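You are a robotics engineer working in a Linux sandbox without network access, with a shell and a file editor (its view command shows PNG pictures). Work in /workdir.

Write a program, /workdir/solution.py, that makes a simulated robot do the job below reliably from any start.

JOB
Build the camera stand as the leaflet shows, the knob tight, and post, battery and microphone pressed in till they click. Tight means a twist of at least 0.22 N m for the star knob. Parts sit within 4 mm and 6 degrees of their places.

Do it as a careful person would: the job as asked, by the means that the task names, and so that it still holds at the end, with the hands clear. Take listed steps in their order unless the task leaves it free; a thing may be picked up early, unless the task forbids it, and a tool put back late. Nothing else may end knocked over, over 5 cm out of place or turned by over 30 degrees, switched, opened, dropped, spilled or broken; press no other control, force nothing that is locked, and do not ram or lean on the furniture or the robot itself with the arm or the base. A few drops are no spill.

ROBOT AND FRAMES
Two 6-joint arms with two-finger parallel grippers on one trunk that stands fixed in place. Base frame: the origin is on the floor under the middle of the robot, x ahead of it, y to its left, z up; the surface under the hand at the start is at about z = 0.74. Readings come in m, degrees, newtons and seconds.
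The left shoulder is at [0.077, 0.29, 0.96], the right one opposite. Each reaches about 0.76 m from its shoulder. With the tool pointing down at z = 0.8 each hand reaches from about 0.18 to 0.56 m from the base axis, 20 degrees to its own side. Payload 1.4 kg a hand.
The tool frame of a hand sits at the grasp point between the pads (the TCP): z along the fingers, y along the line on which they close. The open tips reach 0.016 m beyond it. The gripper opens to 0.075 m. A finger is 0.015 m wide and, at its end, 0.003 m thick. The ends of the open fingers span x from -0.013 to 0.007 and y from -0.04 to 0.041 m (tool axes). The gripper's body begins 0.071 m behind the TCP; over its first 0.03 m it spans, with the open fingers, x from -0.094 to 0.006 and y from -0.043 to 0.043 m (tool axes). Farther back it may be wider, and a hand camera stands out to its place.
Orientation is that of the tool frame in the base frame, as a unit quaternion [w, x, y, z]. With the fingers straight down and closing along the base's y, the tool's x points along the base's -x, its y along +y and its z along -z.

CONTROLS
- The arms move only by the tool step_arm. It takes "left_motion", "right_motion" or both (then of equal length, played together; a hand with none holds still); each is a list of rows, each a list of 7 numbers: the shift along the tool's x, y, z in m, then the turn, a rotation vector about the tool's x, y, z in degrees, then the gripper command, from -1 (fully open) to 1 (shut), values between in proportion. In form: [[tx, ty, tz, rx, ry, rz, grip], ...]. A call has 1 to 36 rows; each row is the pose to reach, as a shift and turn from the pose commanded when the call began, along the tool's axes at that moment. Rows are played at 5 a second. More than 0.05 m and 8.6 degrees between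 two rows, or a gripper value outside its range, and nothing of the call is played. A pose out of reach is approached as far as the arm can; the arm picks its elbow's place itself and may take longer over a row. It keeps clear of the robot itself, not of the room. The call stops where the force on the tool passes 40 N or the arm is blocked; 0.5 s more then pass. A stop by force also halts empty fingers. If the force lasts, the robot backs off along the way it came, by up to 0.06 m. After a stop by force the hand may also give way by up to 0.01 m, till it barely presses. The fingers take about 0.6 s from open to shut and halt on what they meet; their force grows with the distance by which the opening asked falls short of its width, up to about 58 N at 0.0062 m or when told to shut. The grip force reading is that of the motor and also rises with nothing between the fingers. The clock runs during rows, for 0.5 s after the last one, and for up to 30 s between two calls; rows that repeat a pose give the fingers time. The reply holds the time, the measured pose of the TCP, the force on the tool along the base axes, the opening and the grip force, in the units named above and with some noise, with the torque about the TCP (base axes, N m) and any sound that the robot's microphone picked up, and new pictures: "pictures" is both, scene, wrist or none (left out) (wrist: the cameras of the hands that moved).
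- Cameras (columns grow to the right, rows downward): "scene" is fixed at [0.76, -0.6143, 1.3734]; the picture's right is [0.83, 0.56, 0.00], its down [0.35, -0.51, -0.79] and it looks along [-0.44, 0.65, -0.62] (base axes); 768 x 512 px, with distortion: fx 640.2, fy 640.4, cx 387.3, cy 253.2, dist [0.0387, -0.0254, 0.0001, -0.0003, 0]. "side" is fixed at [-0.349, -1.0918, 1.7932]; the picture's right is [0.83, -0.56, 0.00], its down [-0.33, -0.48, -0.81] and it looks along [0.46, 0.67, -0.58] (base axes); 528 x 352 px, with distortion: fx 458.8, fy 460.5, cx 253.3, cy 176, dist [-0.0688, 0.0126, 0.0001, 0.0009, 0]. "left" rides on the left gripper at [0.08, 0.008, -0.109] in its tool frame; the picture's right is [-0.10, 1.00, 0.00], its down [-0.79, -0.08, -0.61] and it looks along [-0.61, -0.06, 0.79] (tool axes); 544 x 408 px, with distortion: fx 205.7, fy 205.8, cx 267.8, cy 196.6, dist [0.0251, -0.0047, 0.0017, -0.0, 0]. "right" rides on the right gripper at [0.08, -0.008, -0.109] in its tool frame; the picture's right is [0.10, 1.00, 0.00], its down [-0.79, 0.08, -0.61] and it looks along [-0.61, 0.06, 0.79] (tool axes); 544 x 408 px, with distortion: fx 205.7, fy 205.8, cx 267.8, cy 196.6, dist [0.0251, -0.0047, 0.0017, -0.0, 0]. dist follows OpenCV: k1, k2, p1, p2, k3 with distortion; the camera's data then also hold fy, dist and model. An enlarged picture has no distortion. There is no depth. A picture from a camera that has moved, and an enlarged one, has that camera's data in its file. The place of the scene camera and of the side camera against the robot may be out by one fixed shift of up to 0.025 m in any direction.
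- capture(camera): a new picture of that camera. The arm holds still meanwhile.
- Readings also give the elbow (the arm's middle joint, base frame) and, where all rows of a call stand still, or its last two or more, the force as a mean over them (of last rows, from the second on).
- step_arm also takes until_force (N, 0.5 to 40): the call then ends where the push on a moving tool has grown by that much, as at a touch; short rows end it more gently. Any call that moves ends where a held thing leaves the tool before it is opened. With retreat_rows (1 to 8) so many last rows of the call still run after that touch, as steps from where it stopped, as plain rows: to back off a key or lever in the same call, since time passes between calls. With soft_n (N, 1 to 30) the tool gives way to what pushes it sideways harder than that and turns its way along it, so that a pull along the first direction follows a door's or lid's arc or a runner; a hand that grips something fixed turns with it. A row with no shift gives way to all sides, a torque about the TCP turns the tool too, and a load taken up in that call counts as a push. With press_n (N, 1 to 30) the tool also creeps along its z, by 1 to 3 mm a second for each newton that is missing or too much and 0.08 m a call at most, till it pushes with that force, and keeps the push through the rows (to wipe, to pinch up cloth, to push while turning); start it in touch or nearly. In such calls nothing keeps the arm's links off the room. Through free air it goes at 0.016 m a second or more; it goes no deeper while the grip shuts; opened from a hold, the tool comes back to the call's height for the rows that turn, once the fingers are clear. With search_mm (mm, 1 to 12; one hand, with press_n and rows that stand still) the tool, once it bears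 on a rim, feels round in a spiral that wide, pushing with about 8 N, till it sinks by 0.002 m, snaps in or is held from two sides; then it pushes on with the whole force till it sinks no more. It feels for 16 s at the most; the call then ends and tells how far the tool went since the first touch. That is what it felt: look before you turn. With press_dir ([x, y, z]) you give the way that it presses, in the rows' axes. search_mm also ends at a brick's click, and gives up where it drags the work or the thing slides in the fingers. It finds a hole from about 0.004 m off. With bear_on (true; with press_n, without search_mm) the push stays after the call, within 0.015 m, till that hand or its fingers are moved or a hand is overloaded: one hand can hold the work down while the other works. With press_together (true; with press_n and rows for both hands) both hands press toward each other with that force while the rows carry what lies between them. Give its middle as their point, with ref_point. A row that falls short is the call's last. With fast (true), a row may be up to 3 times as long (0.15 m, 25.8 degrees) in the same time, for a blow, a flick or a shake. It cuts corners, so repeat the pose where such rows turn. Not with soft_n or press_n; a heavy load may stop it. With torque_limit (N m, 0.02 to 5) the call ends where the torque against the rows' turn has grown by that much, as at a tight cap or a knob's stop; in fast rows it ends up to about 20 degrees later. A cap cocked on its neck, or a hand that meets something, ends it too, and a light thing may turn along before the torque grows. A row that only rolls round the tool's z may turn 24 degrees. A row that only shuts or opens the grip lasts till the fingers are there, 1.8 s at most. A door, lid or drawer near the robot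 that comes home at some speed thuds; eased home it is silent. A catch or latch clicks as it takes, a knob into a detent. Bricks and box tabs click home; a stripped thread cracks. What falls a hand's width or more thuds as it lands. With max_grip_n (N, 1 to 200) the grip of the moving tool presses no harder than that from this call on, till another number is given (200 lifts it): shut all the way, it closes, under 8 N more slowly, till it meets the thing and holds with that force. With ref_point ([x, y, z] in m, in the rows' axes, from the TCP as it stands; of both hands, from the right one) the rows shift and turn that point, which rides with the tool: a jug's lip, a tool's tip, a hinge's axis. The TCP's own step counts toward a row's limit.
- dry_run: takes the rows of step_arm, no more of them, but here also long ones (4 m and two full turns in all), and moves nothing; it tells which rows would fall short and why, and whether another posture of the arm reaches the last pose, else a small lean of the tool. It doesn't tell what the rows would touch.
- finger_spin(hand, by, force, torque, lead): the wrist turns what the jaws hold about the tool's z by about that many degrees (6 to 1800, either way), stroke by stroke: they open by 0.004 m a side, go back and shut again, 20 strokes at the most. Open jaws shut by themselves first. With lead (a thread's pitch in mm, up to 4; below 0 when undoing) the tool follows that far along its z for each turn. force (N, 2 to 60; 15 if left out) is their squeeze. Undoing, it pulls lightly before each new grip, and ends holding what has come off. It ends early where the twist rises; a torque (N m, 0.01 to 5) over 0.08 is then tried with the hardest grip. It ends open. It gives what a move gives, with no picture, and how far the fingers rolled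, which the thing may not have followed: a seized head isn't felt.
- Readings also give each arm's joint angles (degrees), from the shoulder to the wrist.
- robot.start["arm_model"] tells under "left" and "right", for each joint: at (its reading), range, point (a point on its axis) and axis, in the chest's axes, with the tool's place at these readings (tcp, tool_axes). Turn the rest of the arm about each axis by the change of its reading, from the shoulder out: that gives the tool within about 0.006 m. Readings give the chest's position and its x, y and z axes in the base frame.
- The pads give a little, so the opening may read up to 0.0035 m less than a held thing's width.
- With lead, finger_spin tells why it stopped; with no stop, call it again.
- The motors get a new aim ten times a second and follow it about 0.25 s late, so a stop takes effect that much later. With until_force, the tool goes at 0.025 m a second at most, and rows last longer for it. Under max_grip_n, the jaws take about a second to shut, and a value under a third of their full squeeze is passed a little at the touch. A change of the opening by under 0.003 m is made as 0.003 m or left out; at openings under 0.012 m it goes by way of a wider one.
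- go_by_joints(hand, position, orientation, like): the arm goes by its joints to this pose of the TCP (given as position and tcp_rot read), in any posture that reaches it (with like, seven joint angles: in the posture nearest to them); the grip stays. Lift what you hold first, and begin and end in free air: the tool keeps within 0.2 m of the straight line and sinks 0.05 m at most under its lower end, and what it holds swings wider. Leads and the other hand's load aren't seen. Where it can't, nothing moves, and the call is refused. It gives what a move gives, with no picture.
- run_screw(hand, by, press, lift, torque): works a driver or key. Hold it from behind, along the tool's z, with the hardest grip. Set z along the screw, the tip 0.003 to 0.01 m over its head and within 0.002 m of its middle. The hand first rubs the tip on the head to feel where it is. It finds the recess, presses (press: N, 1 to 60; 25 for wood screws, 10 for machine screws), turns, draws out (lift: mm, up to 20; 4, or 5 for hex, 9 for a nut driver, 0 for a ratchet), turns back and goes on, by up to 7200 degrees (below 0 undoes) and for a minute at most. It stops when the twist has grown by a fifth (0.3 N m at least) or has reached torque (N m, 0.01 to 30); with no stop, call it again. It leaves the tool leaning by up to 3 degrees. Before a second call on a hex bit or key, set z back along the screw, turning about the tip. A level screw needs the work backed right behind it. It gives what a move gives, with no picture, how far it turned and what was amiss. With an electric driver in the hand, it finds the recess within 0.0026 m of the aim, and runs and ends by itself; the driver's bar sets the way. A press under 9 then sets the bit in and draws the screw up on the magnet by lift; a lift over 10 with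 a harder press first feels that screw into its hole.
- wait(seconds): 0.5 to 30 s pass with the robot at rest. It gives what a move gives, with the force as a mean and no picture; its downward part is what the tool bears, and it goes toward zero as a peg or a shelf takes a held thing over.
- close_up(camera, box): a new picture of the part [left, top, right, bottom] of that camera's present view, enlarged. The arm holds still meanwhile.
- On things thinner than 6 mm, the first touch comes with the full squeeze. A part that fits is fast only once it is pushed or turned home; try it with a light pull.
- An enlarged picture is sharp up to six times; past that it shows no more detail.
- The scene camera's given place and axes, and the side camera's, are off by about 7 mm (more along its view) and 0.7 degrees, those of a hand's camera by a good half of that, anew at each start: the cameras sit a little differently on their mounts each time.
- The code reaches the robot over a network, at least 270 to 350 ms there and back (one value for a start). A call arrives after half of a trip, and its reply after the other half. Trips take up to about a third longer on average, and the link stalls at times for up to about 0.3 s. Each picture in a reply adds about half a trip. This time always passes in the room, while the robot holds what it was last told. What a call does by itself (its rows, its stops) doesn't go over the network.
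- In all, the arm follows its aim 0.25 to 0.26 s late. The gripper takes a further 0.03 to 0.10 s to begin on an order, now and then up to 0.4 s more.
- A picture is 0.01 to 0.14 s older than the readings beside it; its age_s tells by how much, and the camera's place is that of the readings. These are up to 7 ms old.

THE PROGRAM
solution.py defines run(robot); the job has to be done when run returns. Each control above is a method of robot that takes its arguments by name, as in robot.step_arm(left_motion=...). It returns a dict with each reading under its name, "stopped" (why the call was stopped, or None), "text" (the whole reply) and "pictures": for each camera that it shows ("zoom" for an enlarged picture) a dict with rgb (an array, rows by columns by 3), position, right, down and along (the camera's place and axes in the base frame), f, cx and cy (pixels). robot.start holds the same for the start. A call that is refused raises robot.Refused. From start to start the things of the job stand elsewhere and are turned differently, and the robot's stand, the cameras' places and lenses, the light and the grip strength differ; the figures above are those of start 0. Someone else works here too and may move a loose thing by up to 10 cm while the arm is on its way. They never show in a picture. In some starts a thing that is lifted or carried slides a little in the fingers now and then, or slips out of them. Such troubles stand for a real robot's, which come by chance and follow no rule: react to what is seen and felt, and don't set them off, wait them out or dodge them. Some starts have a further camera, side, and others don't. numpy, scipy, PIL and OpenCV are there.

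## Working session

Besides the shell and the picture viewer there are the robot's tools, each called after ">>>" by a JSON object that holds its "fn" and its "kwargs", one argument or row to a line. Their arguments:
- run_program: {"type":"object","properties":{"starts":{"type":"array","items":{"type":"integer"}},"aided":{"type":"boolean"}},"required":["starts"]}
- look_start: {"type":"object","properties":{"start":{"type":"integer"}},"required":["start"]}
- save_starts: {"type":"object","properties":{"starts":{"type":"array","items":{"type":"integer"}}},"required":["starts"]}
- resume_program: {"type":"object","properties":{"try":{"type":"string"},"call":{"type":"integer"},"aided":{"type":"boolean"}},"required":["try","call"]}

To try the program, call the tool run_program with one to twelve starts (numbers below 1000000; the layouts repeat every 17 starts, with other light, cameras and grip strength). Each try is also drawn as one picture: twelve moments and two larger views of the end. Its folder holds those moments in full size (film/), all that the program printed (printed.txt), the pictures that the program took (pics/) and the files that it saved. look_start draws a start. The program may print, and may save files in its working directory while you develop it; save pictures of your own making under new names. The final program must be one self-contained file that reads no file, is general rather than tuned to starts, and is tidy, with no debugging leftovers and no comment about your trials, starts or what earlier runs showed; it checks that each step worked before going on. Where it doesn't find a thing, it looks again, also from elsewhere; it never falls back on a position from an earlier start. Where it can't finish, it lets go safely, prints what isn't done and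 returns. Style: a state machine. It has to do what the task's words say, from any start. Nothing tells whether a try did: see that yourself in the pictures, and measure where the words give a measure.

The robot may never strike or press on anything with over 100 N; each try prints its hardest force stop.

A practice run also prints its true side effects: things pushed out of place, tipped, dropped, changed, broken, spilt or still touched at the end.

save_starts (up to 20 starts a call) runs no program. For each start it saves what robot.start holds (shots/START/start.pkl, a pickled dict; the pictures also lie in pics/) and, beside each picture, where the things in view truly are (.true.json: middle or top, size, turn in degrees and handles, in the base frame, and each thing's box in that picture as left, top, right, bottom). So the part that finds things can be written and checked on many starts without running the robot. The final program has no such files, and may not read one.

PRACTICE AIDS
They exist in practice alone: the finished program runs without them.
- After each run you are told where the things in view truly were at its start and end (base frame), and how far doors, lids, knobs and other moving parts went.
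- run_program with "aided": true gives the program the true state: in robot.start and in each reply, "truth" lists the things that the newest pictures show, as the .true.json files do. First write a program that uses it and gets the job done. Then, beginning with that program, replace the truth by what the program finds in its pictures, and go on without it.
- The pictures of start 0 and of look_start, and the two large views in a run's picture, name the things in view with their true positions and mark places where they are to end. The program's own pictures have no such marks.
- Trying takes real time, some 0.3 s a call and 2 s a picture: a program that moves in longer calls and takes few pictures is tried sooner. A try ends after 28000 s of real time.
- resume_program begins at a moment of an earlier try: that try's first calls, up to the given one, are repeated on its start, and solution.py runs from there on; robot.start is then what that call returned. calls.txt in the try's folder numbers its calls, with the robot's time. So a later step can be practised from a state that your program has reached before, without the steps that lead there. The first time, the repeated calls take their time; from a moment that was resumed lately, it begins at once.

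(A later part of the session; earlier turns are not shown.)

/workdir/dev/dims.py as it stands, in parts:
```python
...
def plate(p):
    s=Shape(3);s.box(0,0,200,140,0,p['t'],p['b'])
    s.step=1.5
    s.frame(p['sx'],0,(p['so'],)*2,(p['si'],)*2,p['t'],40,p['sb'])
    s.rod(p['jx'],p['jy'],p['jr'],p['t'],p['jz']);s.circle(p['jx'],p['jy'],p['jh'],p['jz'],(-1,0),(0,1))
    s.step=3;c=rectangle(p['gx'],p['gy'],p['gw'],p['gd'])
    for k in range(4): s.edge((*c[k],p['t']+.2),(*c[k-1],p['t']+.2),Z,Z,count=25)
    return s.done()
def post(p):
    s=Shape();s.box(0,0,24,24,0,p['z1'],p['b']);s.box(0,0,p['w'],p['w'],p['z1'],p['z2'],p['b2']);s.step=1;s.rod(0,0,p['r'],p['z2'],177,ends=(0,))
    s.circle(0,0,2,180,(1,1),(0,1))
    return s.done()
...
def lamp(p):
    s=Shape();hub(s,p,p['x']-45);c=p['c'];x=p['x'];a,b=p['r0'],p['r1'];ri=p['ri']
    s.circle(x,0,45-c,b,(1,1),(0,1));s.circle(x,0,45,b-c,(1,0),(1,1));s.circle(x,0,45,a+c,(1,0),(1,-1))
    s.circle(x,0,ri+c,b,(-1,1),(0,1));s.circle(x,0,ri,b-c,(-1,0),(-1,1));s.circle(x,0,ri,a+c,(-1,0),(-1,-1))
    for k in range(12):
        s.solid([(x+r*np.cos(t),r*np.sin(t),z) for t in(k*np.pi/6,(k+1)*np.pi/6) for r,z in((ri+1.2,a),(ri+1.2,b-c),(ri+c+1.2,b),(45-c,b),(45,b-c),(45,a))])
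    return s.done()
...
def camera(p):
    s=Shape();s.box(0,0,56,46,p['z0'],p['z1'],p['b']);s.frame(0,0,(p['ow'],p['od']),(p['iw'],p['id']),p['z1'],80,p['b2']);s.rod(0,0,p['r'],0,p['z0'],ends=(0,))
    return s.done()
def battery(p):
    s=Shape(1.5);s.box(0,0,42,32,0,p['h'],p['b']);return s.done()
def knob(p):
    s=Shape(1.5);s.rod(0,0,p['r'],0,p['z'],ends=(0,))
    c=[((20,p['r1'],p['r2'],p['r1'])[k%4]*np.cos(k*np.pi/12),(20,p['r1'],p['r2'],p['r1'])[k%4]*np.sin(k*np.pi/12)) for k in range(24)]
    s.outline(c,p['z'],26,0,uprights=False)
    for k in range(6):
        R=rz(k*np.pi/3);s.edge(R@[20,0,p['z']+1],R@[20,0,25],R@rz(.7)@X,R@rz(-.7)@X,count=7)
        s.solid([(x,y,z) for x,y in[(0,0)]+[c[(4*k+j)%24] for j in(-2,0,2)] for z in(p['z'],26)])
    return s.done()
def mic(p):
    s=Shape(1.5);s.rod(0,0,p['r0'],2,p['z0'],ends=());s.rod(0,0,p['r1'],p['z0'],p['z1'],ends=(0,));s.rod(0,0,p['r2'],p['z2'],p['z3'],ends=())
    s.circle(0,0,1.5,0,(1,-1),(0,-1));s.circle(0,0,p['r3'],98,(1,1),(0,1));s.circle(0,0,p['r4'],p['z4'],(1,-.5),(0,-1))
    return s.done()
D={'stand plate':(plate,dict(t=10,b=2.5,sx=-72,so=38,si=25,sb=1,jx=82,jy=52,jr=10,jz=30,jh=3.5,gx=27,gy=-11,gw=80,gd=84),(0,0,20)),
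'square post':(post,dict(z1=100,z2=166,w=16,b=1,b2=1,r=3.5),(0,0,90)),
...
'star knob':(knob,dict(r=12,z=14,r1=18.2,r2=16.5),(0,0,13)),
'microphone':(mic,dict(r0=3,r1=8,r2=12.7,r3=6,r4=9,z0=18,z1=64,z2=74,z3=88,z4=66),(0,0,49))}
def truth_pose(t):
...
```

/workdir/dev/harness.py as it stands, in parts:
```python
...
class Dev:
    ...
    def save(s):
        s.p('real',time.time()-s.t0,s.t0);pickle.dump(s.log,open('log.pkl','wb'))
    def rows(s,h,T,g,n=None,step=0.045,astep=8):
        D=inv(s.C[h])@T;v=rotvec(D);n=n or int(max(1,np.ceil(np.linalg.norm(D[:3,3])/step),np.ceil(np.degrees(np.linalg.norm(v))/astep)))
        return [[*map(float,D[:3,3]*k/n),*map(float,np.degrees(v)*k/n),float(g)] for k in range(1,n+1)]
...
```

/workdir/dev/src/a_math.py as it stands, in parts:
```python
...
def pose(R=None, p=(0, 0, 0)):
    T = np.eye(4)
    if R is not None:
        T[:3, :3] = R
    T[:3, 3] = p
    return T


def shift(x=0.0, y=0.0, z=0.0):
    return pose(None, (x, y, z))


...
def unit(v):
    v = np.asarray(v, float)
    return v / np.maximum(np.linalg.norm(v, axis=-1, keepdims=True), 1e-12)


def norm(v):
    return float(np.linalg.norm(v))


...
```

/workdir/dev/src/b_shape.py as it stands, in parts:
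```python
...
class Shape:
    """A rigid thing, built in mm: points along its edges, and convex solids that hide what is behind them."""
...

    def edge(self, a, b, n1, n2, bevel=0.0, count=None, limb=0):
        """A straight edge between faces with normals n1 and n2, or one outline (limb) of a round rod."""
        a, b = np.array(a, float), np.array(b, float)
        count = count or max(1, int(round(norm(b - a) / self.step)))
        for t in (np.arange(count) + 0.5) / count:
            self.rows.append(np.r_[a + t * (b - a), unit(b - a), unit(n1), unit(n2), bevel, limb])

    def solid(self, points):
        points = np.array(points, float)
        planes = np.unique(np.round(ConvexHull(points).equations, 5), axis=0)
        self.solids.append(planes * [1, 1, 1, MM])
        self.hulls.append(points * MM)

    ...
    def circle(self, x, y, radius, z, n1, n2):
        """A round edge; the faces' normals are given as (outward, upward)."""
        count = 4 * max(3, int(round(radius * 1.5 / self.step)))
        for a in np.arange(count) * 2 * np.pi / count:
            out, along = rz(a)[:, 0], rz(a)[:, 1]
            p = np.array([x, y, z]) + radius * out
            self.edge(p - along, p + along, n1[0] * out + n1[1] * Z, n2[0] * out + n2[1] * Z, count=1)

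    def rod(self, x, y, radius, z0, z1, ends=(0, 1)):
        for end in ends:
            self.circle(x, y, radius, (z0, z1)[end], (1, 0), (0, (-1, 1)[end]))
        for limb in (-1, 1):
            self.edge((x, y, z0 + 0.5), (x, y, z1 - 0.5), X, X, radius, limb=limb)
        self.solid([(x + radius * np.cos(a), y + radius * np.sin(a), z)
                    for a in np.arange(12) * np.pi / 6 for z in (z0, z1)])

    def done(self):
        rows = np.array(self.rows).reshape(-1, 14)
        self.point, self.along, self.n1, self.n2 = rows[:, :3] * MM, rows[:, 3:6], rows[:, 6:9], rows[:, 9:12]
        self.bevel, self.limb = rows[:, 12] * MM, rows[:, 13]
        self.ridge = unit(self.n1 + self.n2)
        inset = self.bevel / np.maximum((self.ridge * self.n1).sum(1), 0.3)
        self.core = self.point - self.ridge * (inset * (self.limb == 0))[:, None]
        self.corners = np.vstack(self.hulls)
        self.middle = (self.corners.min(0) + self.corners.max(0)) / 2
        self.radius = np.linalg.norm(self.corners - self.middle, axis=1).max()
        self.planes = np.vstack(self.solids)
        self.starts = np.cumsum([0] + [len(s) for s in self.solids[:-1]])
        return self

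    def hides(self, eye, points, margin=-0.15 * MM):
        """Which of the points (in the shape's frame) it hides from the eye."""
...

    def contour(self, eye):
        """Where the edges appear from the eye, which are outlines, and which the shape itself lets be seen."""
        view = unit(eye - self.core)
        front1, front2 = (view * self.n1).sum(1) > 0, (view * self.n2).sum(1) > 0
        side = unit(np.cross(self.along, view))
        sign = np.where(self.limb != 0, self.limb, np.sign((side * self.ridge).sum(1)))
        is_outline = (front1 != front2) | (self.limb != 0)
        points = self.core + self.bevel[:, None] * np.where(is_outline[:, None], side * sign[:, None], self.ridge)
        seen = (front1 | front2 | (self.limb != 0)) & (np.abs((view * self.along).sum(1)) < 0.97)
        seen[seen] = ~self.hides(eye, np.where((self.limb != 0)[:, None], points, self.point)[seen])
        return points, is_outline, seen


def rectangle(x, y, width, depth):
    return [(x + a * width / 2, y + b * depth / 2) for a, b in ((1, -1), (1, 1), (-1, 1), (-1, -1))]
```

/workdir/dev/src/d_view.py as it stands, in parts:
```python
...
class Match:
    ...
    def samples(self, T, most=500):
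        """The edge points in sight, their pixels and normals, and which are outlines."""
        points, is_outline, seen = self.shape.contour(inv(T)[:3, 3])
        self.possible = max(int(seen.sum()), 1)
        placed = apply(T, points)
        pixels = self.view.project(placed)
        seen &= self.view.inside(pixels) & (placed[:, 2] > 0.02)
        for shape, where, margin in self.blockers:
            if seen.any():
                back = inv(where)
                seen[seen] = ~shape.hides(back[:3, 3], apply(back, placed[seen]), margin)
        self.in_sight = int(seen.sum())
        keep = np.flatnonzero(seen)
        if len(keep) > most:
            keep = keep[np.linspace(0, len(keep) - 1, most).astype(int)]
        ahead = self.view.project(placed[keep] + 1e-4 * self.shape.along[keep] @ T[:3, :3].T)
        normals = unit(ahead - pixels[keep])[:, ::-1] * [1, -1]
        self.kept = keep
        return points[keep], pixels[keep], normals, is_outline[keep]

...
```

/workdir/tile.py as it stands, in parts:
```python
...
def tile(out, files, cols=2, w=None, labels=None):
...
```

```bash
cd /workdir/dev; cat harness.py t2.py t7.py t3.py t4.py show.py; cat ../solution.py; cat ../tile.py
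```

```text
import pickle,time,os,sys
from kin import *
np.set_printoptions(precision=2,suppress=True,linewidth=200)
class Cam:
    def __init__(s,p):
        s.T=pose(np.array([p['right'],p['down'],p['along']]).T,p['position'])
        u,_,v=np.linalg.svd(s.T[:3,:3]);s.T[:3,:3]=u@v
        s.K=np.array([[p['f'],0,p['cx']],[0,p.get('fy',p['f']),p['cy']],[0,0,1]])
        s.dist=np.array(p.get('dist',np.zeros(5)),float);s.h,s.w=p['rgb'].shape[:2]
    def proj(s,P):
        Q=app(inv(s.T),np.atleast_2d(P))
        return cv2.projectPoints(Q,np.zeros(3),np.zeros(3),s.K,s.dist)[0][:,0]
    def box(s,P,r,minzoom=None):
        c=s.proj(P)[0];d=app(inv(s.T),P)[2];k=s.K[0,0]*r/d
        hh=max(k,s.h/12);hw=hh*s.w/s.h
        hh=min(hh,s.h/2);hw=min(hw,s.w/2)
        c=np.clip(c,[hw,hh],[s.w-hw,s.h-hh])
        return [int(round(v)) for v in (c[0]-hw,c[1]-hh,c[0]+hw,c[1]+hh)]
class Dev:
    def __init__(s,robot):
        s.robot=robot;s.C={h:read_pose(robot.start,h) for h in SIDE};s.g={h:-1 for h in SIDE};s.r=robot.start;s.log=[]
        s.f=open('log.txt','w');s.t0=time.time();s.keep('start',robot.start)
    def p(s,*a): print(*a,file=s.f,flush=True)
    def keep(s,tag,r):
        s.log.append((tag,{h:c.copy() for h,c in s.C.items()},r));return r
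    def save(s):
        s.p('real',time.time()-s.t0,s.t0);pickle.dump(s.log,open('log.pkl','wb'))
    def rows(s,h,T,g,n=None,step=0.045,astep=8):
        D=inv(s.C[h])@T;v=rotvec(D);n=n or int(max(1,np.ceil(np.linalg.norm(D[:3,3])/step),np.ceil(np.degrees(np.linalg.norm(v))/astep)))
        return [[*map(float,D[:3,3]*k/n),*map(float,np.degrees(v)*k/n),float(g)] for k in range(1,n+1)]
    def go(s,h,T,tag='',g=None,hold=0,pictures='none',n=None,**kw):
        if g is not None: s.g[h]=g
        rows=s.rows(h,T,s.g[h],n);rows+=[rows[-1]]*hold
        s.r=r=s.robot.step_arm(**{h+'_motion':rows},pictures=pictures,**kw);s.C[h]=read_pose(r,h) if r['stopped'] else T.copy()
        s.show(h,tag);return s.keep(tag,r)
    def show(s,h,tag):
        r=s.r;T=read_pose(r,h)
        s.p(tag,h,r['time_s'],'p',T[:3,3]*1e3,'err',(T[:3,3]-s.C[h][:3,3])*1e3,np.degrees(rotvec(T@inv(s.C[h]))),'F',r[h+'_ft_force'],r[h+'_ft_torque'],'w',r[h+'_grip_width'],r[h+'_grasp_force'],r['stopped'],
          [l for l in r['text'].split('\n') if not l.startswith(('left_','right_','chest','time_s')) and 'joints allow' not in l])
    def zoom(s,cam,box,tag):
        return s.keep(tag,s.robot.close_up(camera=cam,box=box))
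from dims import *
import pickle,time
sys.path.insert(0,'/workdir');from tile import tile
np.set_printoptions(precision=2,suppress=True,linewidth=200)
def fitdims(n,items,iters=7,fixed=(),show=True):
    fn,p,_=D[n];p=dict(p);keys=[k for k in p if k not in fixed]
    for it in range(iters):
        sh=fn(p);alt=[]
        for k in keys:
            for e in(1e-3,-1e-3):
                s2=fn({**p,k:p[k]+e})
                if len(s2.point)==len(sh.point): alt.append((s2,e));break
            else: alt.append((sh,1))
        H=np.eye(len(keys))/1.0**2;g=np.zeros(len(keys));sc=[]
        for I in items:
            m=Match(I['v'],sh,I.get('bl',()));fine=m.level_for(I['T'],0.3*MM)+(it<2)+(it<1)
            f=m.refine(I['T'],I['T0'],I['cov'],fine+1,fine)
            if f is None: continue
            I['T']=f.pose;I['score']=f.score;sc.append(f.score)
            pts,nr,res,w,hits=m.last;J=m.slopes(f.pose,pts,nr);eye=inv(f.pose)[:3,3];base=sh.contour(eye)[0][m.kept]
            K=np.array([((s2.contour(eye)[0][m.kept]-base)*J[:,:3]).sum(1)/e for s2,e in alt]).T
            K[np.abs(K)>50]=0
            A=J.T@(w[:,None]*J)+np.linalg.inv(I['cov']);B=J.T@(w[:,None]*K)
            H+=K.T@(w[:,None]*K)-B.T@np.linalg.solve(A,B);g+=K.T@(w*res)
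        d=np.linalg.solve(H,g)
        for k,x in zip(keys,d): p[k]=float(p[k]+1.3*x)
    sd=np.sqrt(np.diag(np.linalg.inv(H)))
    print(n,len(items),'score',np.round(np.percentile(sc,[0,50,100]),2),' '.join(f'{k}={p[k]:.2f}({s:.2f})' for k,s in zip(keys,sd)))
    return p
if __name__=='__main__':
  Ls=[pickle.load(open(f'/workdir/runs/004_start{s}/log.pkl','rb')) for s in(8,1,5,10)]
  ims=[];out={}
  for n in D:
    items=[];sh=D[n][0](D[n][1])
    for L in Ls:
        tr={t['name']:t for t in L[0][2]['truth']}
        for tag,C,r in L:
            if tag=='sz '+n or (tag.startswith('calz') and n in('stand plate','camera arm','ring lamp')):
                v=View(r['pictures']['zoom']);bl=[]
                W=truth_pose(tr[n]);turns=(0,)
                cov=spread(15,15,15,1,1,2) if tag[0]=='s' else spread(15,15,15,3,3,3)
                if n=='microphone':
                    best=[]
                    for a in(0,90,180,270):
                        W=pose(rz((tr[n]['yaw']+a)*DEG)@ry(86*DEG),tr[n]['centre'])@shift(z=-.049)
                        f=Match(v,sh).locate(inv(v.stated_pose)@W,spread(15,15,15,2,2,.01));best.append((f.score if f else 0,a,W))
                    _,a,W=max(best,key=lambda b:b[0]);print('mic turn',a);cov=spread(15,15,15,2,2,.01)
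                T0=inv(v.stated_pose)@W
                m=Match(v,sh);f=m.locate(T0,cov)
                if f and n=='square post': bl=[(D['post block'][0](D['post block'][1]),f.pose@inv(W)@truth_pose(tr['post block']),0.002)]
                if f and f.score>(0.5 if tag[0]=='c' else 0.3) and f.share_seen>0.6: items.append(dict(v=v,T=f.pose,T0=T0,cov=cov,bl=bl))
    items=items[:30]
    out[n]=p=fitdims(n,items)
    I=items[-1] if n not in('microphone','stand plate') else items[0];im=overlay(I['v'],Match(I['v'],D[n][0](p)),I['T'])
    c=np.clip(I['v'].project(apply(I['T'],sh.middle)),[260,200],np.array(im.shape[1::-1])-[260,200]).astype(int);ims.append(im[c[1]-200:c[1]+200,c[0]-260:c[0]+260])
  pickle.dump(out,open('dims1.pkl','wb'))
  tile('/workdir/view/v.png',ims,4)
from t2 import *
import kin
D['stand plate'][1].update(t=11.5,b=2,sx=-74.4,so=37.6,si=25,sb=0.8,jx=79.6,jy=50.6,jr=11.1,jz=30.3,jh=3.2,gx=25.9,gy=-11.8,gw=85,gd=85.8)
D['square spacer'][1].update(i=16.6);D['ring lamp'][1].update(i=16.6,w=16,z0=0,ri=27,r1=12);D['camera arm'][1].update(i=16.6,w=16,z0=0,z1=12,tw=66,td=56,iw=58,id=48,lw=46,ld=39,lz=3)
D['video camera'][1].update(z1=73);D['camera battery'][1].update(h=20);D['star knob'][1].update(r=11.5,r1=17.7,r2=16);D['post block'][1].update(hy=32.5,h=29,z=28,my=-32.5,m=8.8)
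names=sys.argv[1].split(',');G=gripper(75);items={n:[] for n in D};shp={n:D[n][0](D[n][1]) for n in D}
for run in('005_start16','005_start6','005_start0','004_start8','004_start1','004_start5','004_start10'):
    L=pickle.load(open(f'/workdir/runs/{run}/log.pkl','rb'));tr={t['name']:t for t in L[0][2]['truth']};eye={}
    for i,(tag,C,r) in enumerate(L):
        if tag.startswith('fingz') and tag.endswith('-1'):
            h=tag.split()[1];A=adjoint(mount(h));eye[h]=Match(View(r['pictures']['zoom']),G).locate(inv(mount(h)),A@spread(4,4,4,.4,.4,.4)@A.T).pose
        if tag[:2] in('nz','sz'):
            n=tag.split(' ',2)[2] if tag[0]=='n' else tag[3:]
            if n not in D or n.split()[-1] not in names: continue
            v=View(r['pictures']['zoom']);bl=[];Ws=[truth_pose(tr[n])];cov=spread(12,12,12,1,1,2);cam=v.stated_pose
            if tag[0]=='n': h=tag.split()[1];bl=[(G,eye[h],0.002)];cov=spread(10,10,10,3,3,3)
            if n=='microphone': Ws=[pose(rz((tr[n]['yaw']+a)*DEG)@ry(86*DEG),tr[n]['centre'])@shift(z=-.049) for a in(90,270)];cov[5,5]=1e-8
            fs=[(Match(v,shp[n],bl).locate(inv(cam)@W,cov),W) for W in Ws];fs=[a for a in fs if a[0]]
            if not fs: continue
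            f,W=max(fs,key=lambda a:a[0].score)
            if n=='square post': bl.append((shp['post block'],f.pose@inv(W)@truth_pose(tr['post block']),0.002))
            if n=='post block': bl.append((shp['square post'],f.pose@inv(W)@truth_pose(tr['square post']),0.002))
            if f.score>0.4 and f.share_seen>0.4: items[n].append(dict(v=v,T=f.pose,T0=inv(cam)@W,cov=cov,bl=bl))
            elif n=='microphone': print(run,tag,f.score)
ims=[]
for n in D:
    if not items[n]: continue
    p=fitdims(n,items[n],iters=6,fixed=sys.argv[2].split(',') if len(sys.argv)>2 else ())
    I=items[n][1];ims.append(overlay(I['v'],Match(I['v'],D[n][0](p),I['bl']),I['T']))
tile(f'/workdir/view/{names[0]}.png',ims,3)
from dims import *
import pickle,kin
np.set_printoptions(precision=2,suppress=True,linewidth=200)
p=dict(D['stand plate'][1]);p.update(t=11.3,b=.7,sx=-74.4,so=37.6,si=25.3,sb=0.3,jx=79.6,jy=50.6,jr=11.1,jz=30.3,jh=3.2,gx=25.9,gy=-11.8,gw=85,gd=85.8)
sh=plate(p);out=[]
for s in(8,1,5,10):
    L=pickle.load(open(f'/workdir/runs/004_start{s}/log.pkl','rb'));tr={t['name']:t for t in L[0][2]['truth']};W=truth_pose(tr['stand plate'])
    for i,(tag,C,r) in enumerate(L):
        if tag.startswith('calz'):
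            h=tag[5:];v=View(r['pictures']['zoom']);r0=L[i-1][2];Tt=kin.read_pose(r0,h)
            T0=inv(v.stated_pose)@W
            A=adjoint(inv(W)@Tt);cov=A@spread(8,8,8,3,3,3)@A.T
            f=Match(v,sh).locate(T0,cov)
            if f is None: continue
            Cw=W@inv(f.pose);mount=inv(Tt)@v.stated_pose
            e=untwist(inv(Tt)@Cw@inv(mount))
            q=joints_for(h,Tt)
            if s==8 or (s==1 and h=='left'): print(s,h,'%.2f %.2f'%(f.score,f.share_seen),np.round(q/DEG),e[:3]/MM,e[3:]/DEG,(joints_for(h,Cw@inv(mount))-q)/DEG)
            out.append(dict(s=s,h=h,score=f.score,seen=f.share_seen,q=q,qc=joints_for(h,C[h]),rel=f.pose,H=f.information,W=W,mount=mount,Tt=Tt))
pickle.dump(out,open('cal.pkl','wb'))
from dims import *
import pickle
from scipy.optimize import least_squares
np.set_printoptions(precision=2,suppress=True,linewidth=200)
O=[o for o in pickle.load(open('cal.pkl','rb')) if o['score']>0.4]
def torque(h,q):
    T,P,A=chain(h,q)
    ms=[(1,1.3,(P[1]+P[2])/2),(2,1.0,(P[2]+P[3])/2),(3,0.45,(P[3]+P[4])/2),(4,0.4,P[4]+0.01*T[:3,2]),(5,0.7,P[4]+0.08*T[:3,2]+0.005*T[:3,0])]
    return np.array([sum(np.cross(c-P[j],[0,0,-9.81*m])@A[j] for k,m,c in ms if k>=j) for j in range(6)])
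for o in O: o['tau']=torque(o['h'],o['q']);o['J']=None
def run(use,verbose=False):
  allr=[]
  for s in(8,1,5,10):
    S=[o for o in O if o['s']==s]
    def res(x,raw=False):
        W=S[0]['W']@twist([x[0]*MM*.3,x[1]*MM*.3,0,0,0,x[2]*DEG*.3]);R=[];E=[]
        for o in S:
            y=x[3:].reshape(2,-1)[int(o['h']=='right')]
            q=o['q']+y[:6]*3*DEG
            if 'sag' in use: q=q+y[12:18]*o['tau']*DEG*[0,.2,.3,1,1,0]
            if 'play' in use: q=q+y[18:24]*np.tanh(o['tau']/0.1)*DEG*.5
            if 'hys' in use: q=q+y[36:42]*(o['qc']-o['q'])*(abs(o['qc']-o['q']).max()<0.03)
            if 'gain' in use: q=q+y[30:36]*(o['q']-np.radians([30,20,90,50,90,0]))*.02
            B=np.eye(4)
            if 'base' in use: c=shift(*shoulder(o['h']));B=c@twist(y[24:30]*[.003,.003,.003,DEG,DEG,DEG])@inv(c)
            Tt=B@tool_pose(o['h'],q);M=o['mount']@twist(y[6:12]*[.003,.003,.003,.4*DEG,.4*DEG,.4*DEG])
            Tm=W@inv(o['rel'])@inv(M);e=untwist(inv(Tt)@Tm)
            E.append(np.r_[Tt[:3,:3]@e[:3]/MM,Tt[:3,:3]@e[3:]/DEG]);R.append(E[-1]/[.7,.7,.7,.2,.2,.2])
        return np.array(E) if raw else np.r_[np.ravel(R),x]
    x=least_squares(res,np.zeros(3+84),loss='soft_l1',max_nfev=8).x;E=res(x,True);allr.append(E)
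    if verbose:
        for y in x[3:].reshape(2,-1): print(s,'dq',y[:6]*3,'eye',y[6:12]*[3,3,3,.4,.4,.4],*[f'{k} {y[i:i+6]*m}' for k,i,m in(('sag',12,[0,.2,.3,1,1,0]),('play',18,.5),('base',24,[3,3,3,1,1,1]),('gain',30,2),('hys',36,1)) if k in use])
  E=np.vstack(allr);print(use,'rms',np.sqrt((E**2).mean(0)),'mad',np.median(abs(E),0)*1.48)
for use in([],['sag'],['base'],['play'],['gain'],['hys']): run(use,use in([],['sag']))
run(['sag','play','base','gain','hys'],True)
import sys,pickle,re
sys.path.insert(0,'/workdir');sys.path.insert(0,'/workdir/dev')
from tile import tile
import numpy as np
run,pat,cols,w=sys.argv[1],sys.argv[2],int(sys.argv[3]),int(sys.argv[4])
L=pickle.load(open(f'/workdir/runs/{run}/log.pkl','rb'))
ims=[];labs=[]
for i,(tag,C,r) in enumerate(L):
    if re.search(pat,f'{i} {tag}'):
        for k,p in r.get('pictures',{}).items():
            ims.append((255*(p['rgb']/255.)**0.7).astype(np.uint8));labs.append(f'{i} {tag} {k}')
tile('/workdir/view/v.png',ims[:24],cols,w or None,labs)
import sys
sys.path.insert(0,'/workdir/dev')
from harness import *
def ok(h,T):
    q=ik(h,T)
    return q is not None and (q>LO+0.1).all() and (q<HI-0.1).all() and q[2]>0.5 and chain(h,q)[1][:,1].max()<0.36
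def run(robot):
    d=Dev(robot);tr={t['name']:t for t in robot.start['truth']}
    park={'left':down([0.25,0.27,1.0],0,0.1),'right':down([0.25,-0.3,1.0],0,0.1)}
    post=np.array(tr['square post']['centre'])
    for h in SIDE:
        for g in (0.6,0,-0.5,-1):
            r=d.go(h,park[h],f'fing {h} {g}',g=g,hold=3)
            d.zoom(h,[130,150,400,352],f'fingz {h} {g}')
    for n,t in tr.items():
        if 'size' not in t or 'leaflet' in n or 'swap' in n: continue
        c=np.array(t['centre']);h='left' if c[1]>0 else 'right';top=t['foot_top_z'][1]
        pts=[c]
        if n=='stand plate': R=Rz(np.radians(t['yaw']));pts=[c,c+R@[-0.07,0,0]]
        for c in pts:
          k=0
          for yaw in (-1.6,-0.8,0,0.8,1.6):
            for tilt in (0,0.25,0.5):
                T=down([c[0],c[1],top+0.055],yaw+SIDE[h]*0.4,tilt);T[:2,3]+=0.015*T[:2,2]
                if n=='square post': T=down([c[0],c[1],0.97],yaw*0.6+SIDE[h]*0.4,tilt);T[:2,3]-=0.03*Rz(yaw*0.6+SIDE[h]*0.4)[:2,0]
                body=app(T,[[0,0,0],[-0.09,0,-0.07],[0.08,0,-0.109],[-0.045,0,-0.1]])
                if not ok(h,T) or (n!='square post' and (np.linalg.norm(body[:,:2]-post[:2],axis=1)<0.1).any()): continue
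                if k==0:
                    U=d.C[h].copy();U[2,3]=max(U[2,3],0.96);d.go(h,U)
                    U=T.copy();U[2,3]=0.96
                    if not ok(h,U): U=down(U[:3,3],yaw+SIDE[h]*0.4,0.5)
                    d.go(h,U)
                k+=1
                r=d.go(h,T,f'near {h}')
                cam=Cam({**robot.start['pictures'][h]});cam.T=read_pose(r,h)@inv(read_pose(robot.start,h))@cam.T
                d.zoom(h,cam.box(c,0.45*max(t['size'])+0.02),f'nz {h} {n}')
                break
        U=d.C[h].copy();U[2,3]=max(U[2,3],0.96)
        if not ok(h,U): U[:2,3]-=0.05*Rz(SIDE[h]*0.4)[:2,0]
        d.go(h,U);d.go(h,park[h])
    d.save()
import sys
from PIL import Image, ImageDraw
def tile(out, files, cols=2, w=None, labels=None):
    ims=[Image.open(f).convert('RGB') if isinstance(f,str) else Image.fromarray(f) for f in files]
    if w: ims=[im.resize((w,int(im.height*w/im.width)),Image.LANCZOS) for im in ims]
    cw=max(i.width for i in ims); ch=max(i.height for i in ims)
    rows=(len(ims)+cols-1)//cols
    W=Image.new('RGB',(cw*cols,ch*rows))
    for k,im in enumerate(ims):
        lab=labels[k] if labels else (files[k].split('/')[-1] if isinstance(files[k],str) else str(k))
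        ImageDraw.Draw(im).text((3,3),lab,fill=(255,255,0))
        W.paste(im,((k%cols)*cw,(k//cols)*ch))
    W.save(out)
if __name__=='__main__':
    tile(sys.argv[1],sys.argv[4:],int(sys.argv[2]),int(sys.argv[3]) or None)
```

```bash
cd /workdir; ls shots/0 shots/0/pics; python3 -c "
import json
t=json.load(open('shots/0/pics/000_scene.true.json'))
print(json.dumps(t)[:3000])
"; ls start0 start0/pics
```

```text
shots/0:
pics
start.pkl

shots/0/pics:
000_left.json
000_left.png
000_left.true.json
000_right.json
000_right.png
000_right.true.json
000_scene.json
000_scene.png
000_scene.true.json
000_side.json
000_side.png
000_side.true.json
{"time_s": 0.0, "things": [{"name": "stand plate", "centre": [0.41, -0.084, 0.76], "size": [0.2, 0.14, 0.04], "yaw": -85.0, "tilt": 0, "foot_top_z": [0.74, 0.78], "box": [329, 265, 485, 394]}, {"name": "ring lamp", "centre": [0.597, -0.044, 0.75], "size": [0.17, 0.09, 0.02], "yaw": -113.0, "tilt": 0, "foot_top_z": [0.74, 0.76], "box": [489, 324, 606, 406]}, {"name": "square spacer", "centre": [0.385, 0.208, 0.754], "size": [0.028, 0.028, 0.028], "yaw": 133.0, "tilt": 0, "foot_top_z": [0.74, 0.768], "box": [481, 202, 503, 226]}, {"name": "camera arm", "centre": [0.279, 0.049, 0.75], "size": [0.158, 0.055, 0.02], "yaw": 87.0, "tilt": 0, "foot_top_z": [0.74, 0.76], "box": [348, 210, 429, 275]}, {"name": "video camera", "centre": [0.366, -0.29, 0.78], "size": [0.056, 0.046, 0.08], "yaw": 11.0, "tilt": 0, "foot_top_z": [0.74, 0.82], "box": [249, 350, 316, 424]}, {"name": "square post", "centre": [0.539, 0.217, 0.838], "size": [0.024, 0.024, 0.18], "yaw": -59.0, "tilt": 0, "foot_top_z": [0.748, 0.928], "box": [575, 143, 608, 238]}, {"name": "star knob", "centre": [0.438, 0.076, 0.753], "size": [0.04, 0.04, 0.026], "yaw": -103.0, "tilt": 0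, "foot_top_z": [0.74, 0.766], "box": [471, 252, 497, 278]}, {"name": "camera battery", "centre": [0.591, -0.193, 0.75], "size": [0.042, 0.032, 0.021], "yaw": 155.0, "tilt": 0, "foot_top_z": [0.74, 0.761], "box": [470, 416, 517, 464]}, {"name": "microphone", "centre": [0.255, 0.173, 0.75], "size": [0.026, 0.026, 0.098], "yaw": -16.0, "tilt": 86, "foot_top_z": [0.732, 0.769], "box": [388, 196, 442, 211]}, {"name": "post block", "centre": [0.511, 0.2, 0.757], "size": [0.052, 0.13, 0.034], "yaw": -59.0, "tilt": 0, "foot_top_z": [0.74, 0.774], "box": [517, 222, 608, 260]}, {"name": "swap box lid flap", "centre": [0.44, -0.398, 0.741], "handles": [[0.44, -0.385, 0.741]], "moves": "turns", "axis": [1.0, 0.0, 0.0], "pivot": [0.44, -0.418, 0.741], "now": 0.0, "shut_open": [90.0, 0.0], "box": [197, 460, 309, 514]}, {"name": "swap box left lid wing", "centre": [0.324, -0.501, 0.741], "handles": [[0.31, -0.49, 0.741]], "moves": "turns", "axis": [0.0, 1.0, 0.0], "pivot": [0.343, -0.504, 0.741], "now": 0.0, "shut_open": [90.0, 0.0], "box": [110, 477, 188, 515]}]}
start0:
pics

start0/pics:
000_left.json
000_left.png
000_right.json
000_right.png
000_scene.json
000_scene.png
000_side.json
000_side.png
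```

View /workdir/start0/pics/000_scene.png

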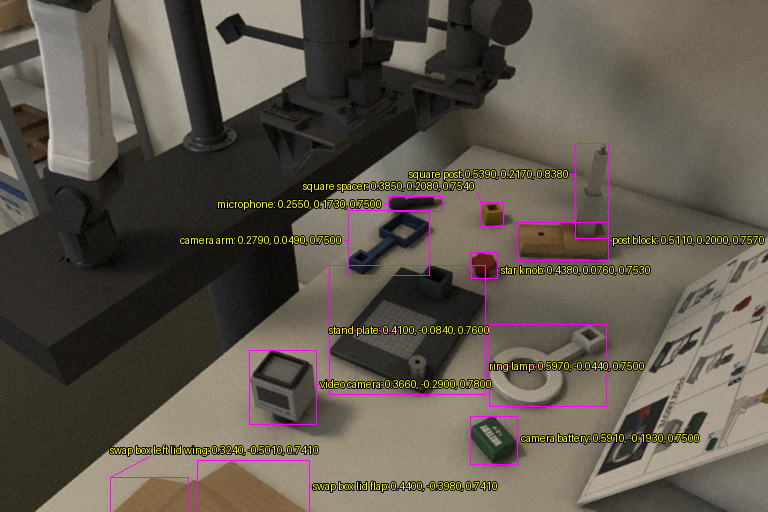

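```bash
cd /workdir/dev; export OMP_NUM_THREADS=1 OPENBLAS_NUM_THREADS=1; python3 - <<'E'
import pickle,sys
sys.path.insert(0,'/workdir')
from tile import tile
import numpy as np
ims=[];labs=[]
for run in('005_start16','005_start6','005_start0','004_start8','004_start1','004_start5','004_start10'):
    L=pickle.load(open(f'/workdir/runs/{run}/log.pkl','rb'));tr={t['name']:t for t in L[0][2]['truth']}
    print(run,tr.get('microphone'))
    k=0
    for i,(tag,C,r) in enumerate(L):
        if 'microphone' in tag and k<2:
            k+=1
            ims.append((255*(r['pictures']['zoom']['rgb']/255.)**0.6).astype(np.uint8));labs.append(f'{run} {i} {tag}')
tile('/workdir/view/v.png',ims[:9],3,500,labs)
E
```

```text
005_start16 {'name': 'microphone', 'centre': [0.468, 0.288, 0.75], 'size': [0.026, 0.026, 0.098], 'yaw': 94.0, 'tilt': 86, 'foot_top_z': [0.732, 0.769]}
005_start6 {'name': 'microphone', 'centre': [0.501, 0.161, 0.75], 'size': [0.026, 0.026, 0.098], 'yaw': 50.0, 'tilt': 86, 'foot_top_z': [0.732, 0.769]}
005_start0 {'name': 'microphone', 'centre': [0.255, 0.173, 0.75], 'size': [0.026, 0.026, 0.098], 'yaw': -16.0, 'tilt': 86, 'foot_top_z': [0.732, 0.769]}
004_start8 {'name': 'microphone', 'centre': [0.51, 0.178, 0.75], 'size': [0.026, 0.026, 0.098], 'yaw': 59.0, 'tilt': 86, 'foot_top_z': [0.732, 0.769]}
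004_start1 {'name': 'microphone', 'centre': [0.388, 0.329, 0.75], 'size': [0.026, 0.026, 0.098], 'yaw': 81.0, 'tilt': 86, 'foot_top_z': [0.732, 0.769]}
004_start5 {'name': 'microphone', 'centre': [0.548, 0.235, 0.75], 'size': [0.026, 0.026, 0.098], 'yaw': 72.0, 'tilt': 86, 'foot_top_z': [0.732, 0.769]}
004_start10 {'name': 'microphone', 'centre': [0.253, 0.058, 0.75], 'size': [0.026, 0.026, 0.098], 'yaw': 122.0, 'tilt': 86, 'foot_top_z': [0.732, 0.769]}
```

View /workdir/view/v.png

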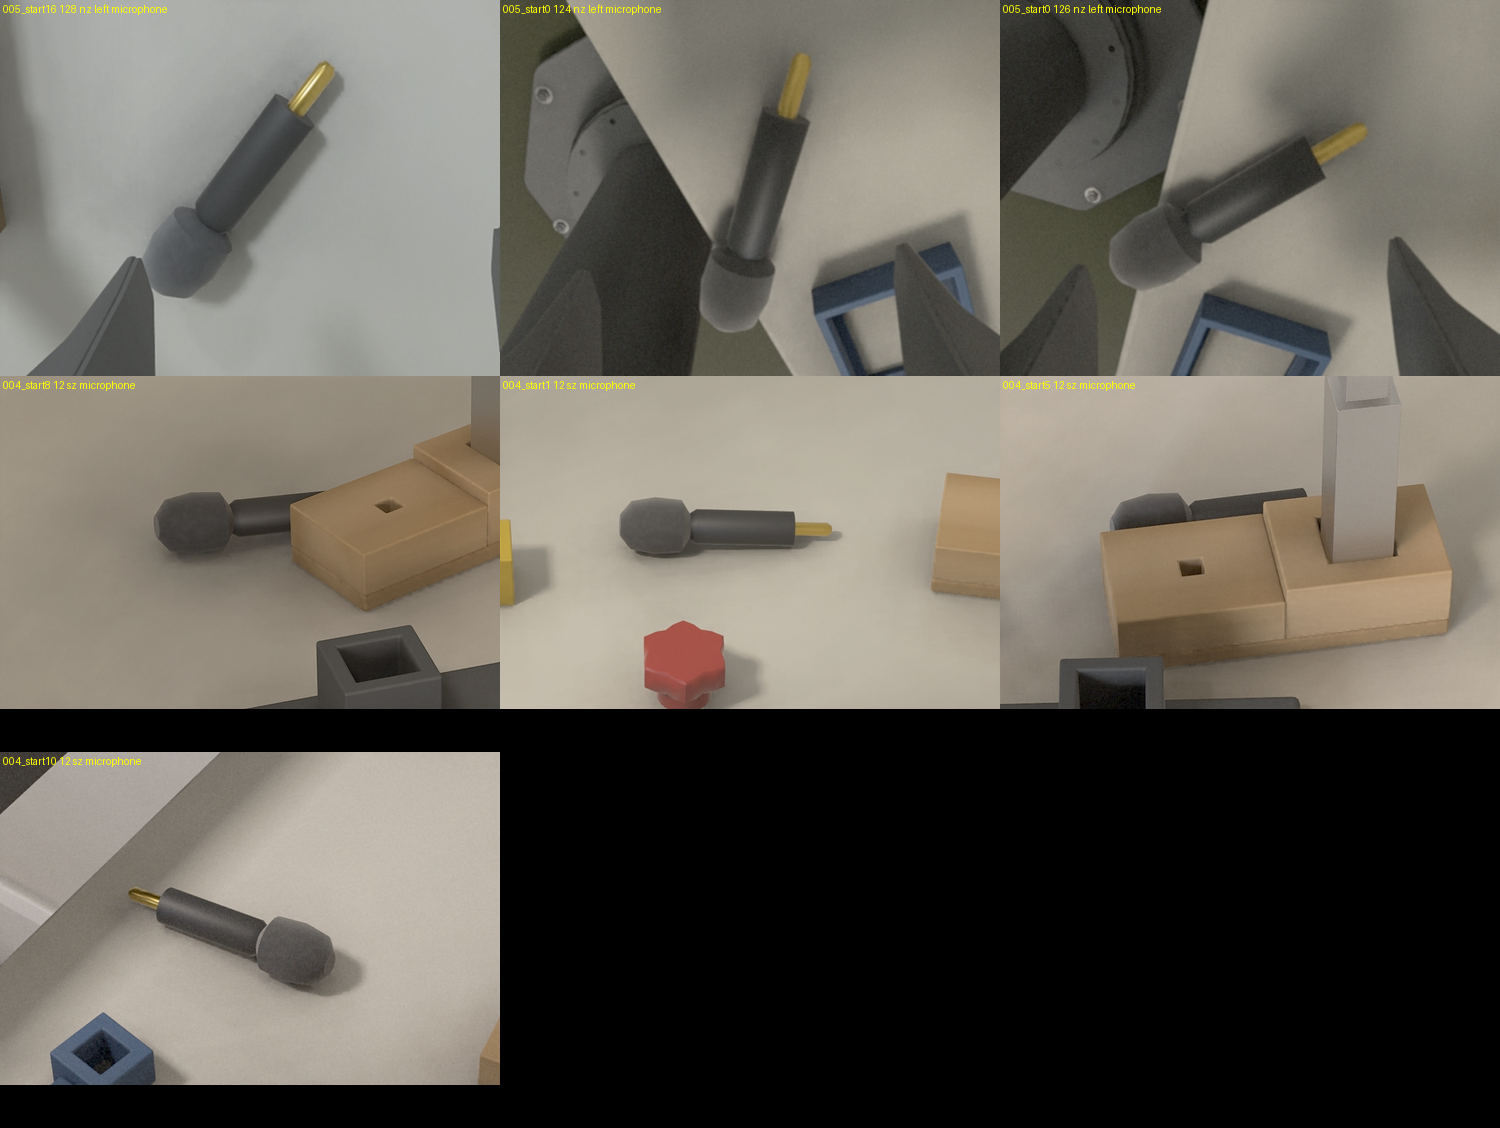

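```bash
cd /workdir/dev; export OMP_NUM_THREADS=1 OPENBLAS_NUM_THREADS=1; python3 - <<'E'
import re
s=open('src/b_shape.py').read()
s=s.replace('''    def edge(self, a, b, n1, n2, bevel=0.0, count=None, limb=0):
        """A straight edge between faces with normals n1 and n2, or one outline (limb) of a round rod."""
        a, b = np.array(a, float), np.array(b, float)
        count = count or max(1, int(round(norm(b - a) / self.step)))
        for t in (np.arange(count) + 0.5) / count:
            self.rows.append(np.r_[a + t * (b - a), unit(b - a), unit(n1), unit(n2), bevel, limb])
''','''    def edge(self, a, b, n1, n2, bevel=0.0, count=None):
        """A straight edge between faces with the normals n1 and n2."""
        a, b = np.array(a, float), np.array(b, float)
        count = count or max(1, int(round(norm(b - a) / self.step)))
        for t in (np.arange(count) + 0.5) / count:
            self.rows.append(np.r_[a + t * (b - a), unit(b - a), unit(n1), unit(n2), bevel, 0, 0])
''')
s=s.replace('''    def rod(self, x, y, radius, z0, z1, ends=(0, 1)):
        for end in ends:
            self.circle(x, y, radius, (z0, z1)[end], (1, 0), (0, (-1, 1)[end]))
        for limb in (-1, 1):
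            self.edge((x, y, z0 + 0.5), (x, y, z1 - 0.5), X, X, radius, limb=limb)
        self.solid([(x + radius * np.cos(a), y + radius * np.sin(a), z)
                    for a in np.arange(12) * np.pi / 6 for z in (z0, z1)])
''','''    def turned(self, x, y, profile, rims):
        """A convex turned body, from (radius, height) pairs going up; rims lists those with a sharp edge."""
        normals = [(0, -1)]
        for (r0, z0), (r1, z1) in zip(profile, profile[1:]):
            normals.append((z1 - z0, r0 - r1))
            count = max(1, int(round((z1 - z0) / self.step)))
            for t in (np.arange(count) + 0.5) / count:
                for limb in (-1, 1):
                    self.rows.append(np.r_[x, y, z0 + t * (z1 - z0), Z, X, X, r0 + t * (r1 - r0), limb,
                                           (r1 - r0) / (z1 - z0)])
        normals.append((0, 1))
        for k in rims:
            self.circle(x, y, *profile[k], normals[k], normals[k + 1])
        self.solid([(x + r * np.cos(a), y + r * np.sin(a), z) for a in np.arange(10) * np.pi / 5 for r, z in profile])

    def rod(self, x, y, radius, z0, z1, rims=(0, 1)):
        self.turned(x, y, [(radius, z0), (radius, z1)], rims)
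''')
s=s.replace("reshape(-1, 14)","reshape(-1, 15)").replace("self.bevel, self.limb = rows[:, 12] * MM, rows[:, 13]","self.bevel, self.limb, self.flare = rows[:, 12] * MM, rows[:, 13], rows[:, 14]")
a=s.index("    def contour");b=s.index("def rectangle")
s=s[:a]+'''    def contour(self, eye):
        """The edge points as seen from the eye, their directions, which are outlines, and which are in sight."""
        view = unit(eye - self.core)
        front1, front2 = (view * self.n1).sum(1) > 0, (view * self.n2).sum(1) > 0
        side = unit(np.cross(self.along, view))
        slant = (view * self.along).sum(1)
        is_limb = self.limb != 0
        is_outline = (front1 != front2) | is_limb
        out = np.where(is_outline[:, None], side * np.sign((side * self.ridge).sum(1))[:, None], self.ridge)
        toward = self.flare * slant / np.sqrt(np.maximum(1 - slant ** 2, 1e-6))
        round_out = (side * (self.limb * np.sqrt(np.maximum(1 - toward ** 2, 0)))[:, None]
                     + np.cross(side, self.along) * toward[:, None])
        out[is_limb] = round_out[is_limb]
        points = self.core + self.bevel[:, None] * out
        seen = (front1 | front2 | is_limb) & (np.abs(slant) < 0.97) & (np.abs(toward) < 0.9)
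        seen[seen] = ~self.hides(eye, np.where(is_limb[:, None], points, self.point)[seen])
        return points, self.along + self.flare[:, None] * out, is_outline, seen


'''+s[b:]
open('src/b_shape.py','w').write(s)
s=open('src/d_view.py').read()
s=s.replace("points, is_outline, seen = self.shape.contour","points, along, is_outline, seen = self.shape.contour").replace("self.shape.along[keep]","along[keep]")
open('src/d_view.py','w').write(s)
s=open('dims.py').read()
s=s.replace("p['z2'],177,ends=(0,))","p['z2'],177,rims=(0,))").replace("p['z0'],ends=(0,))\n    return s.done()\ndef battery","p['z0'],rims=(0,))\n    return s.done()\ndef battery").replace("s.rod(0,0,p['r'],0,p['z'],ends=(0,))","s.rod(0,0,p['r'],0,p['z'],rims=(0,))")
a=s.index("def mic");b=s.index("D={")
s=s[:a]+'''def mic(p):
    s=Shape(1.5);s.turned(0,0,[(p['ra'],0),(p['r0'],p['za']),(p['r0'],p['z0'])],(0,));s.turned(0,0,[(p['r1'],p['z0']),(p['r1'],p['z1']),(p['rn'],p['z2'])],(0,))
    s.turned(0,0,[(p['r2'],p['z2']),(p['r3'],p['z3']),(p['r3'],p['z4']),(p['r5'],p['z5']),(p['r6'],98)],(0,4))
    return s.done()
'''+s[b:]
s=s.replace("dict(r0=3,r1=8,r2=12.7,r3=6,r4=9,z0=18,z1=64,z2=74,z3=88,z4=66)","dict(ra=1.5,za=2.5,r0=3,z0=18,r1=8,z1=63,rn=6,z2=66,r2=9,r3=13,z3=74,z4=85,r5=9,z5=94.5,r6=4)")
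open('dims.py','w').write(s)
s=open('t7.py').read()
s=s.replace("pose(rz((tr[n]['yaw']+a)*DEG)@ry(86*DEG),tr[n]['centre'])@shift(z=-.049) for a in(90,270)];cov[5,5]=1e-8","pose(rz(a*DEG)@ry(86*DEG),tr[n]['centre'])@shift(z=-.049) for a in range(0,360,15)];cov[5,5]=1e-8;cov[3,3]=(6*DEG)**2;cov[4,4]=(2*DEG)**2")
s=s.replace("elif n=='microphone': print(run,tag,f.score)","if n=='microphone': print(run,tag,round(f.score,2),tr[n]['yaw'],round(np.degrees(np.arctan2(W[1,2],W[0,2]))))")
open('t7.py','w').write(s)
E
time python3 t7.py microphone
```

```text
005_start16 nz left microphone 0.65 94.0 -15
005_start0 nz left microphone 0.63 -16.0 -150
005_start0 nz left microphone 0.61 -16.0 -135
005_start0 nz left microphone 0.68 -16.0 -135
005_start0 nz left microphone 0.52 -16.0 -120
005_start0 nz left microphone 0.66 -16.0 -120
004_start8 sz microphone 0.43 59.0 -165
004_start1 sz microphone 0.69 81.0 -135
004_start5 sz microphone 0.32 72.0 -15
004_start10 sz microphone 0.56 122.0 15
microphone 9 score [0.51 0.69 0.75] ra=1.16(0.27) za=1.38(0.24) r0=3.00(0.03) z0=18.01(0.08) r1=7.87(0.02) z1=62.57(0.33) rn=5.94(0.24) z2=66.23(0.09) r2=7.44(0.15) r3=12.70(0.04) z3=71.54(0.23) z4=83.84(0.34) r5=11.04(0.08) z5=92.93(0.14) r6=4.98(0.12)
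real	0m23.473s
user	0m22.783s
sys	0m0.580s
```

```bash
cd /workdir; python3 - <<'E'
from PIL import Image
for n in('plate','lamp','microphone'):
    print(n,Image.open(f'view/{n}.png').size)
a=Image.open('view/plate.png');b=Image.open('view/lamp.png');c=Image.open('view/microphone.png')
W=Image.new('RGB',(max(a.width,b.width),a.height+b.height));W.paste(a,(0,0));W.paste(b,(0,a.height));W.paste(c,(W.width-c.width,W.height-c.height));W.save('view/v.png');print(W.size)
E
```

```text
plate (2304, 1024)
lamp (1632, 820)
microphone (1632, 410)
(2304, 1844)
```

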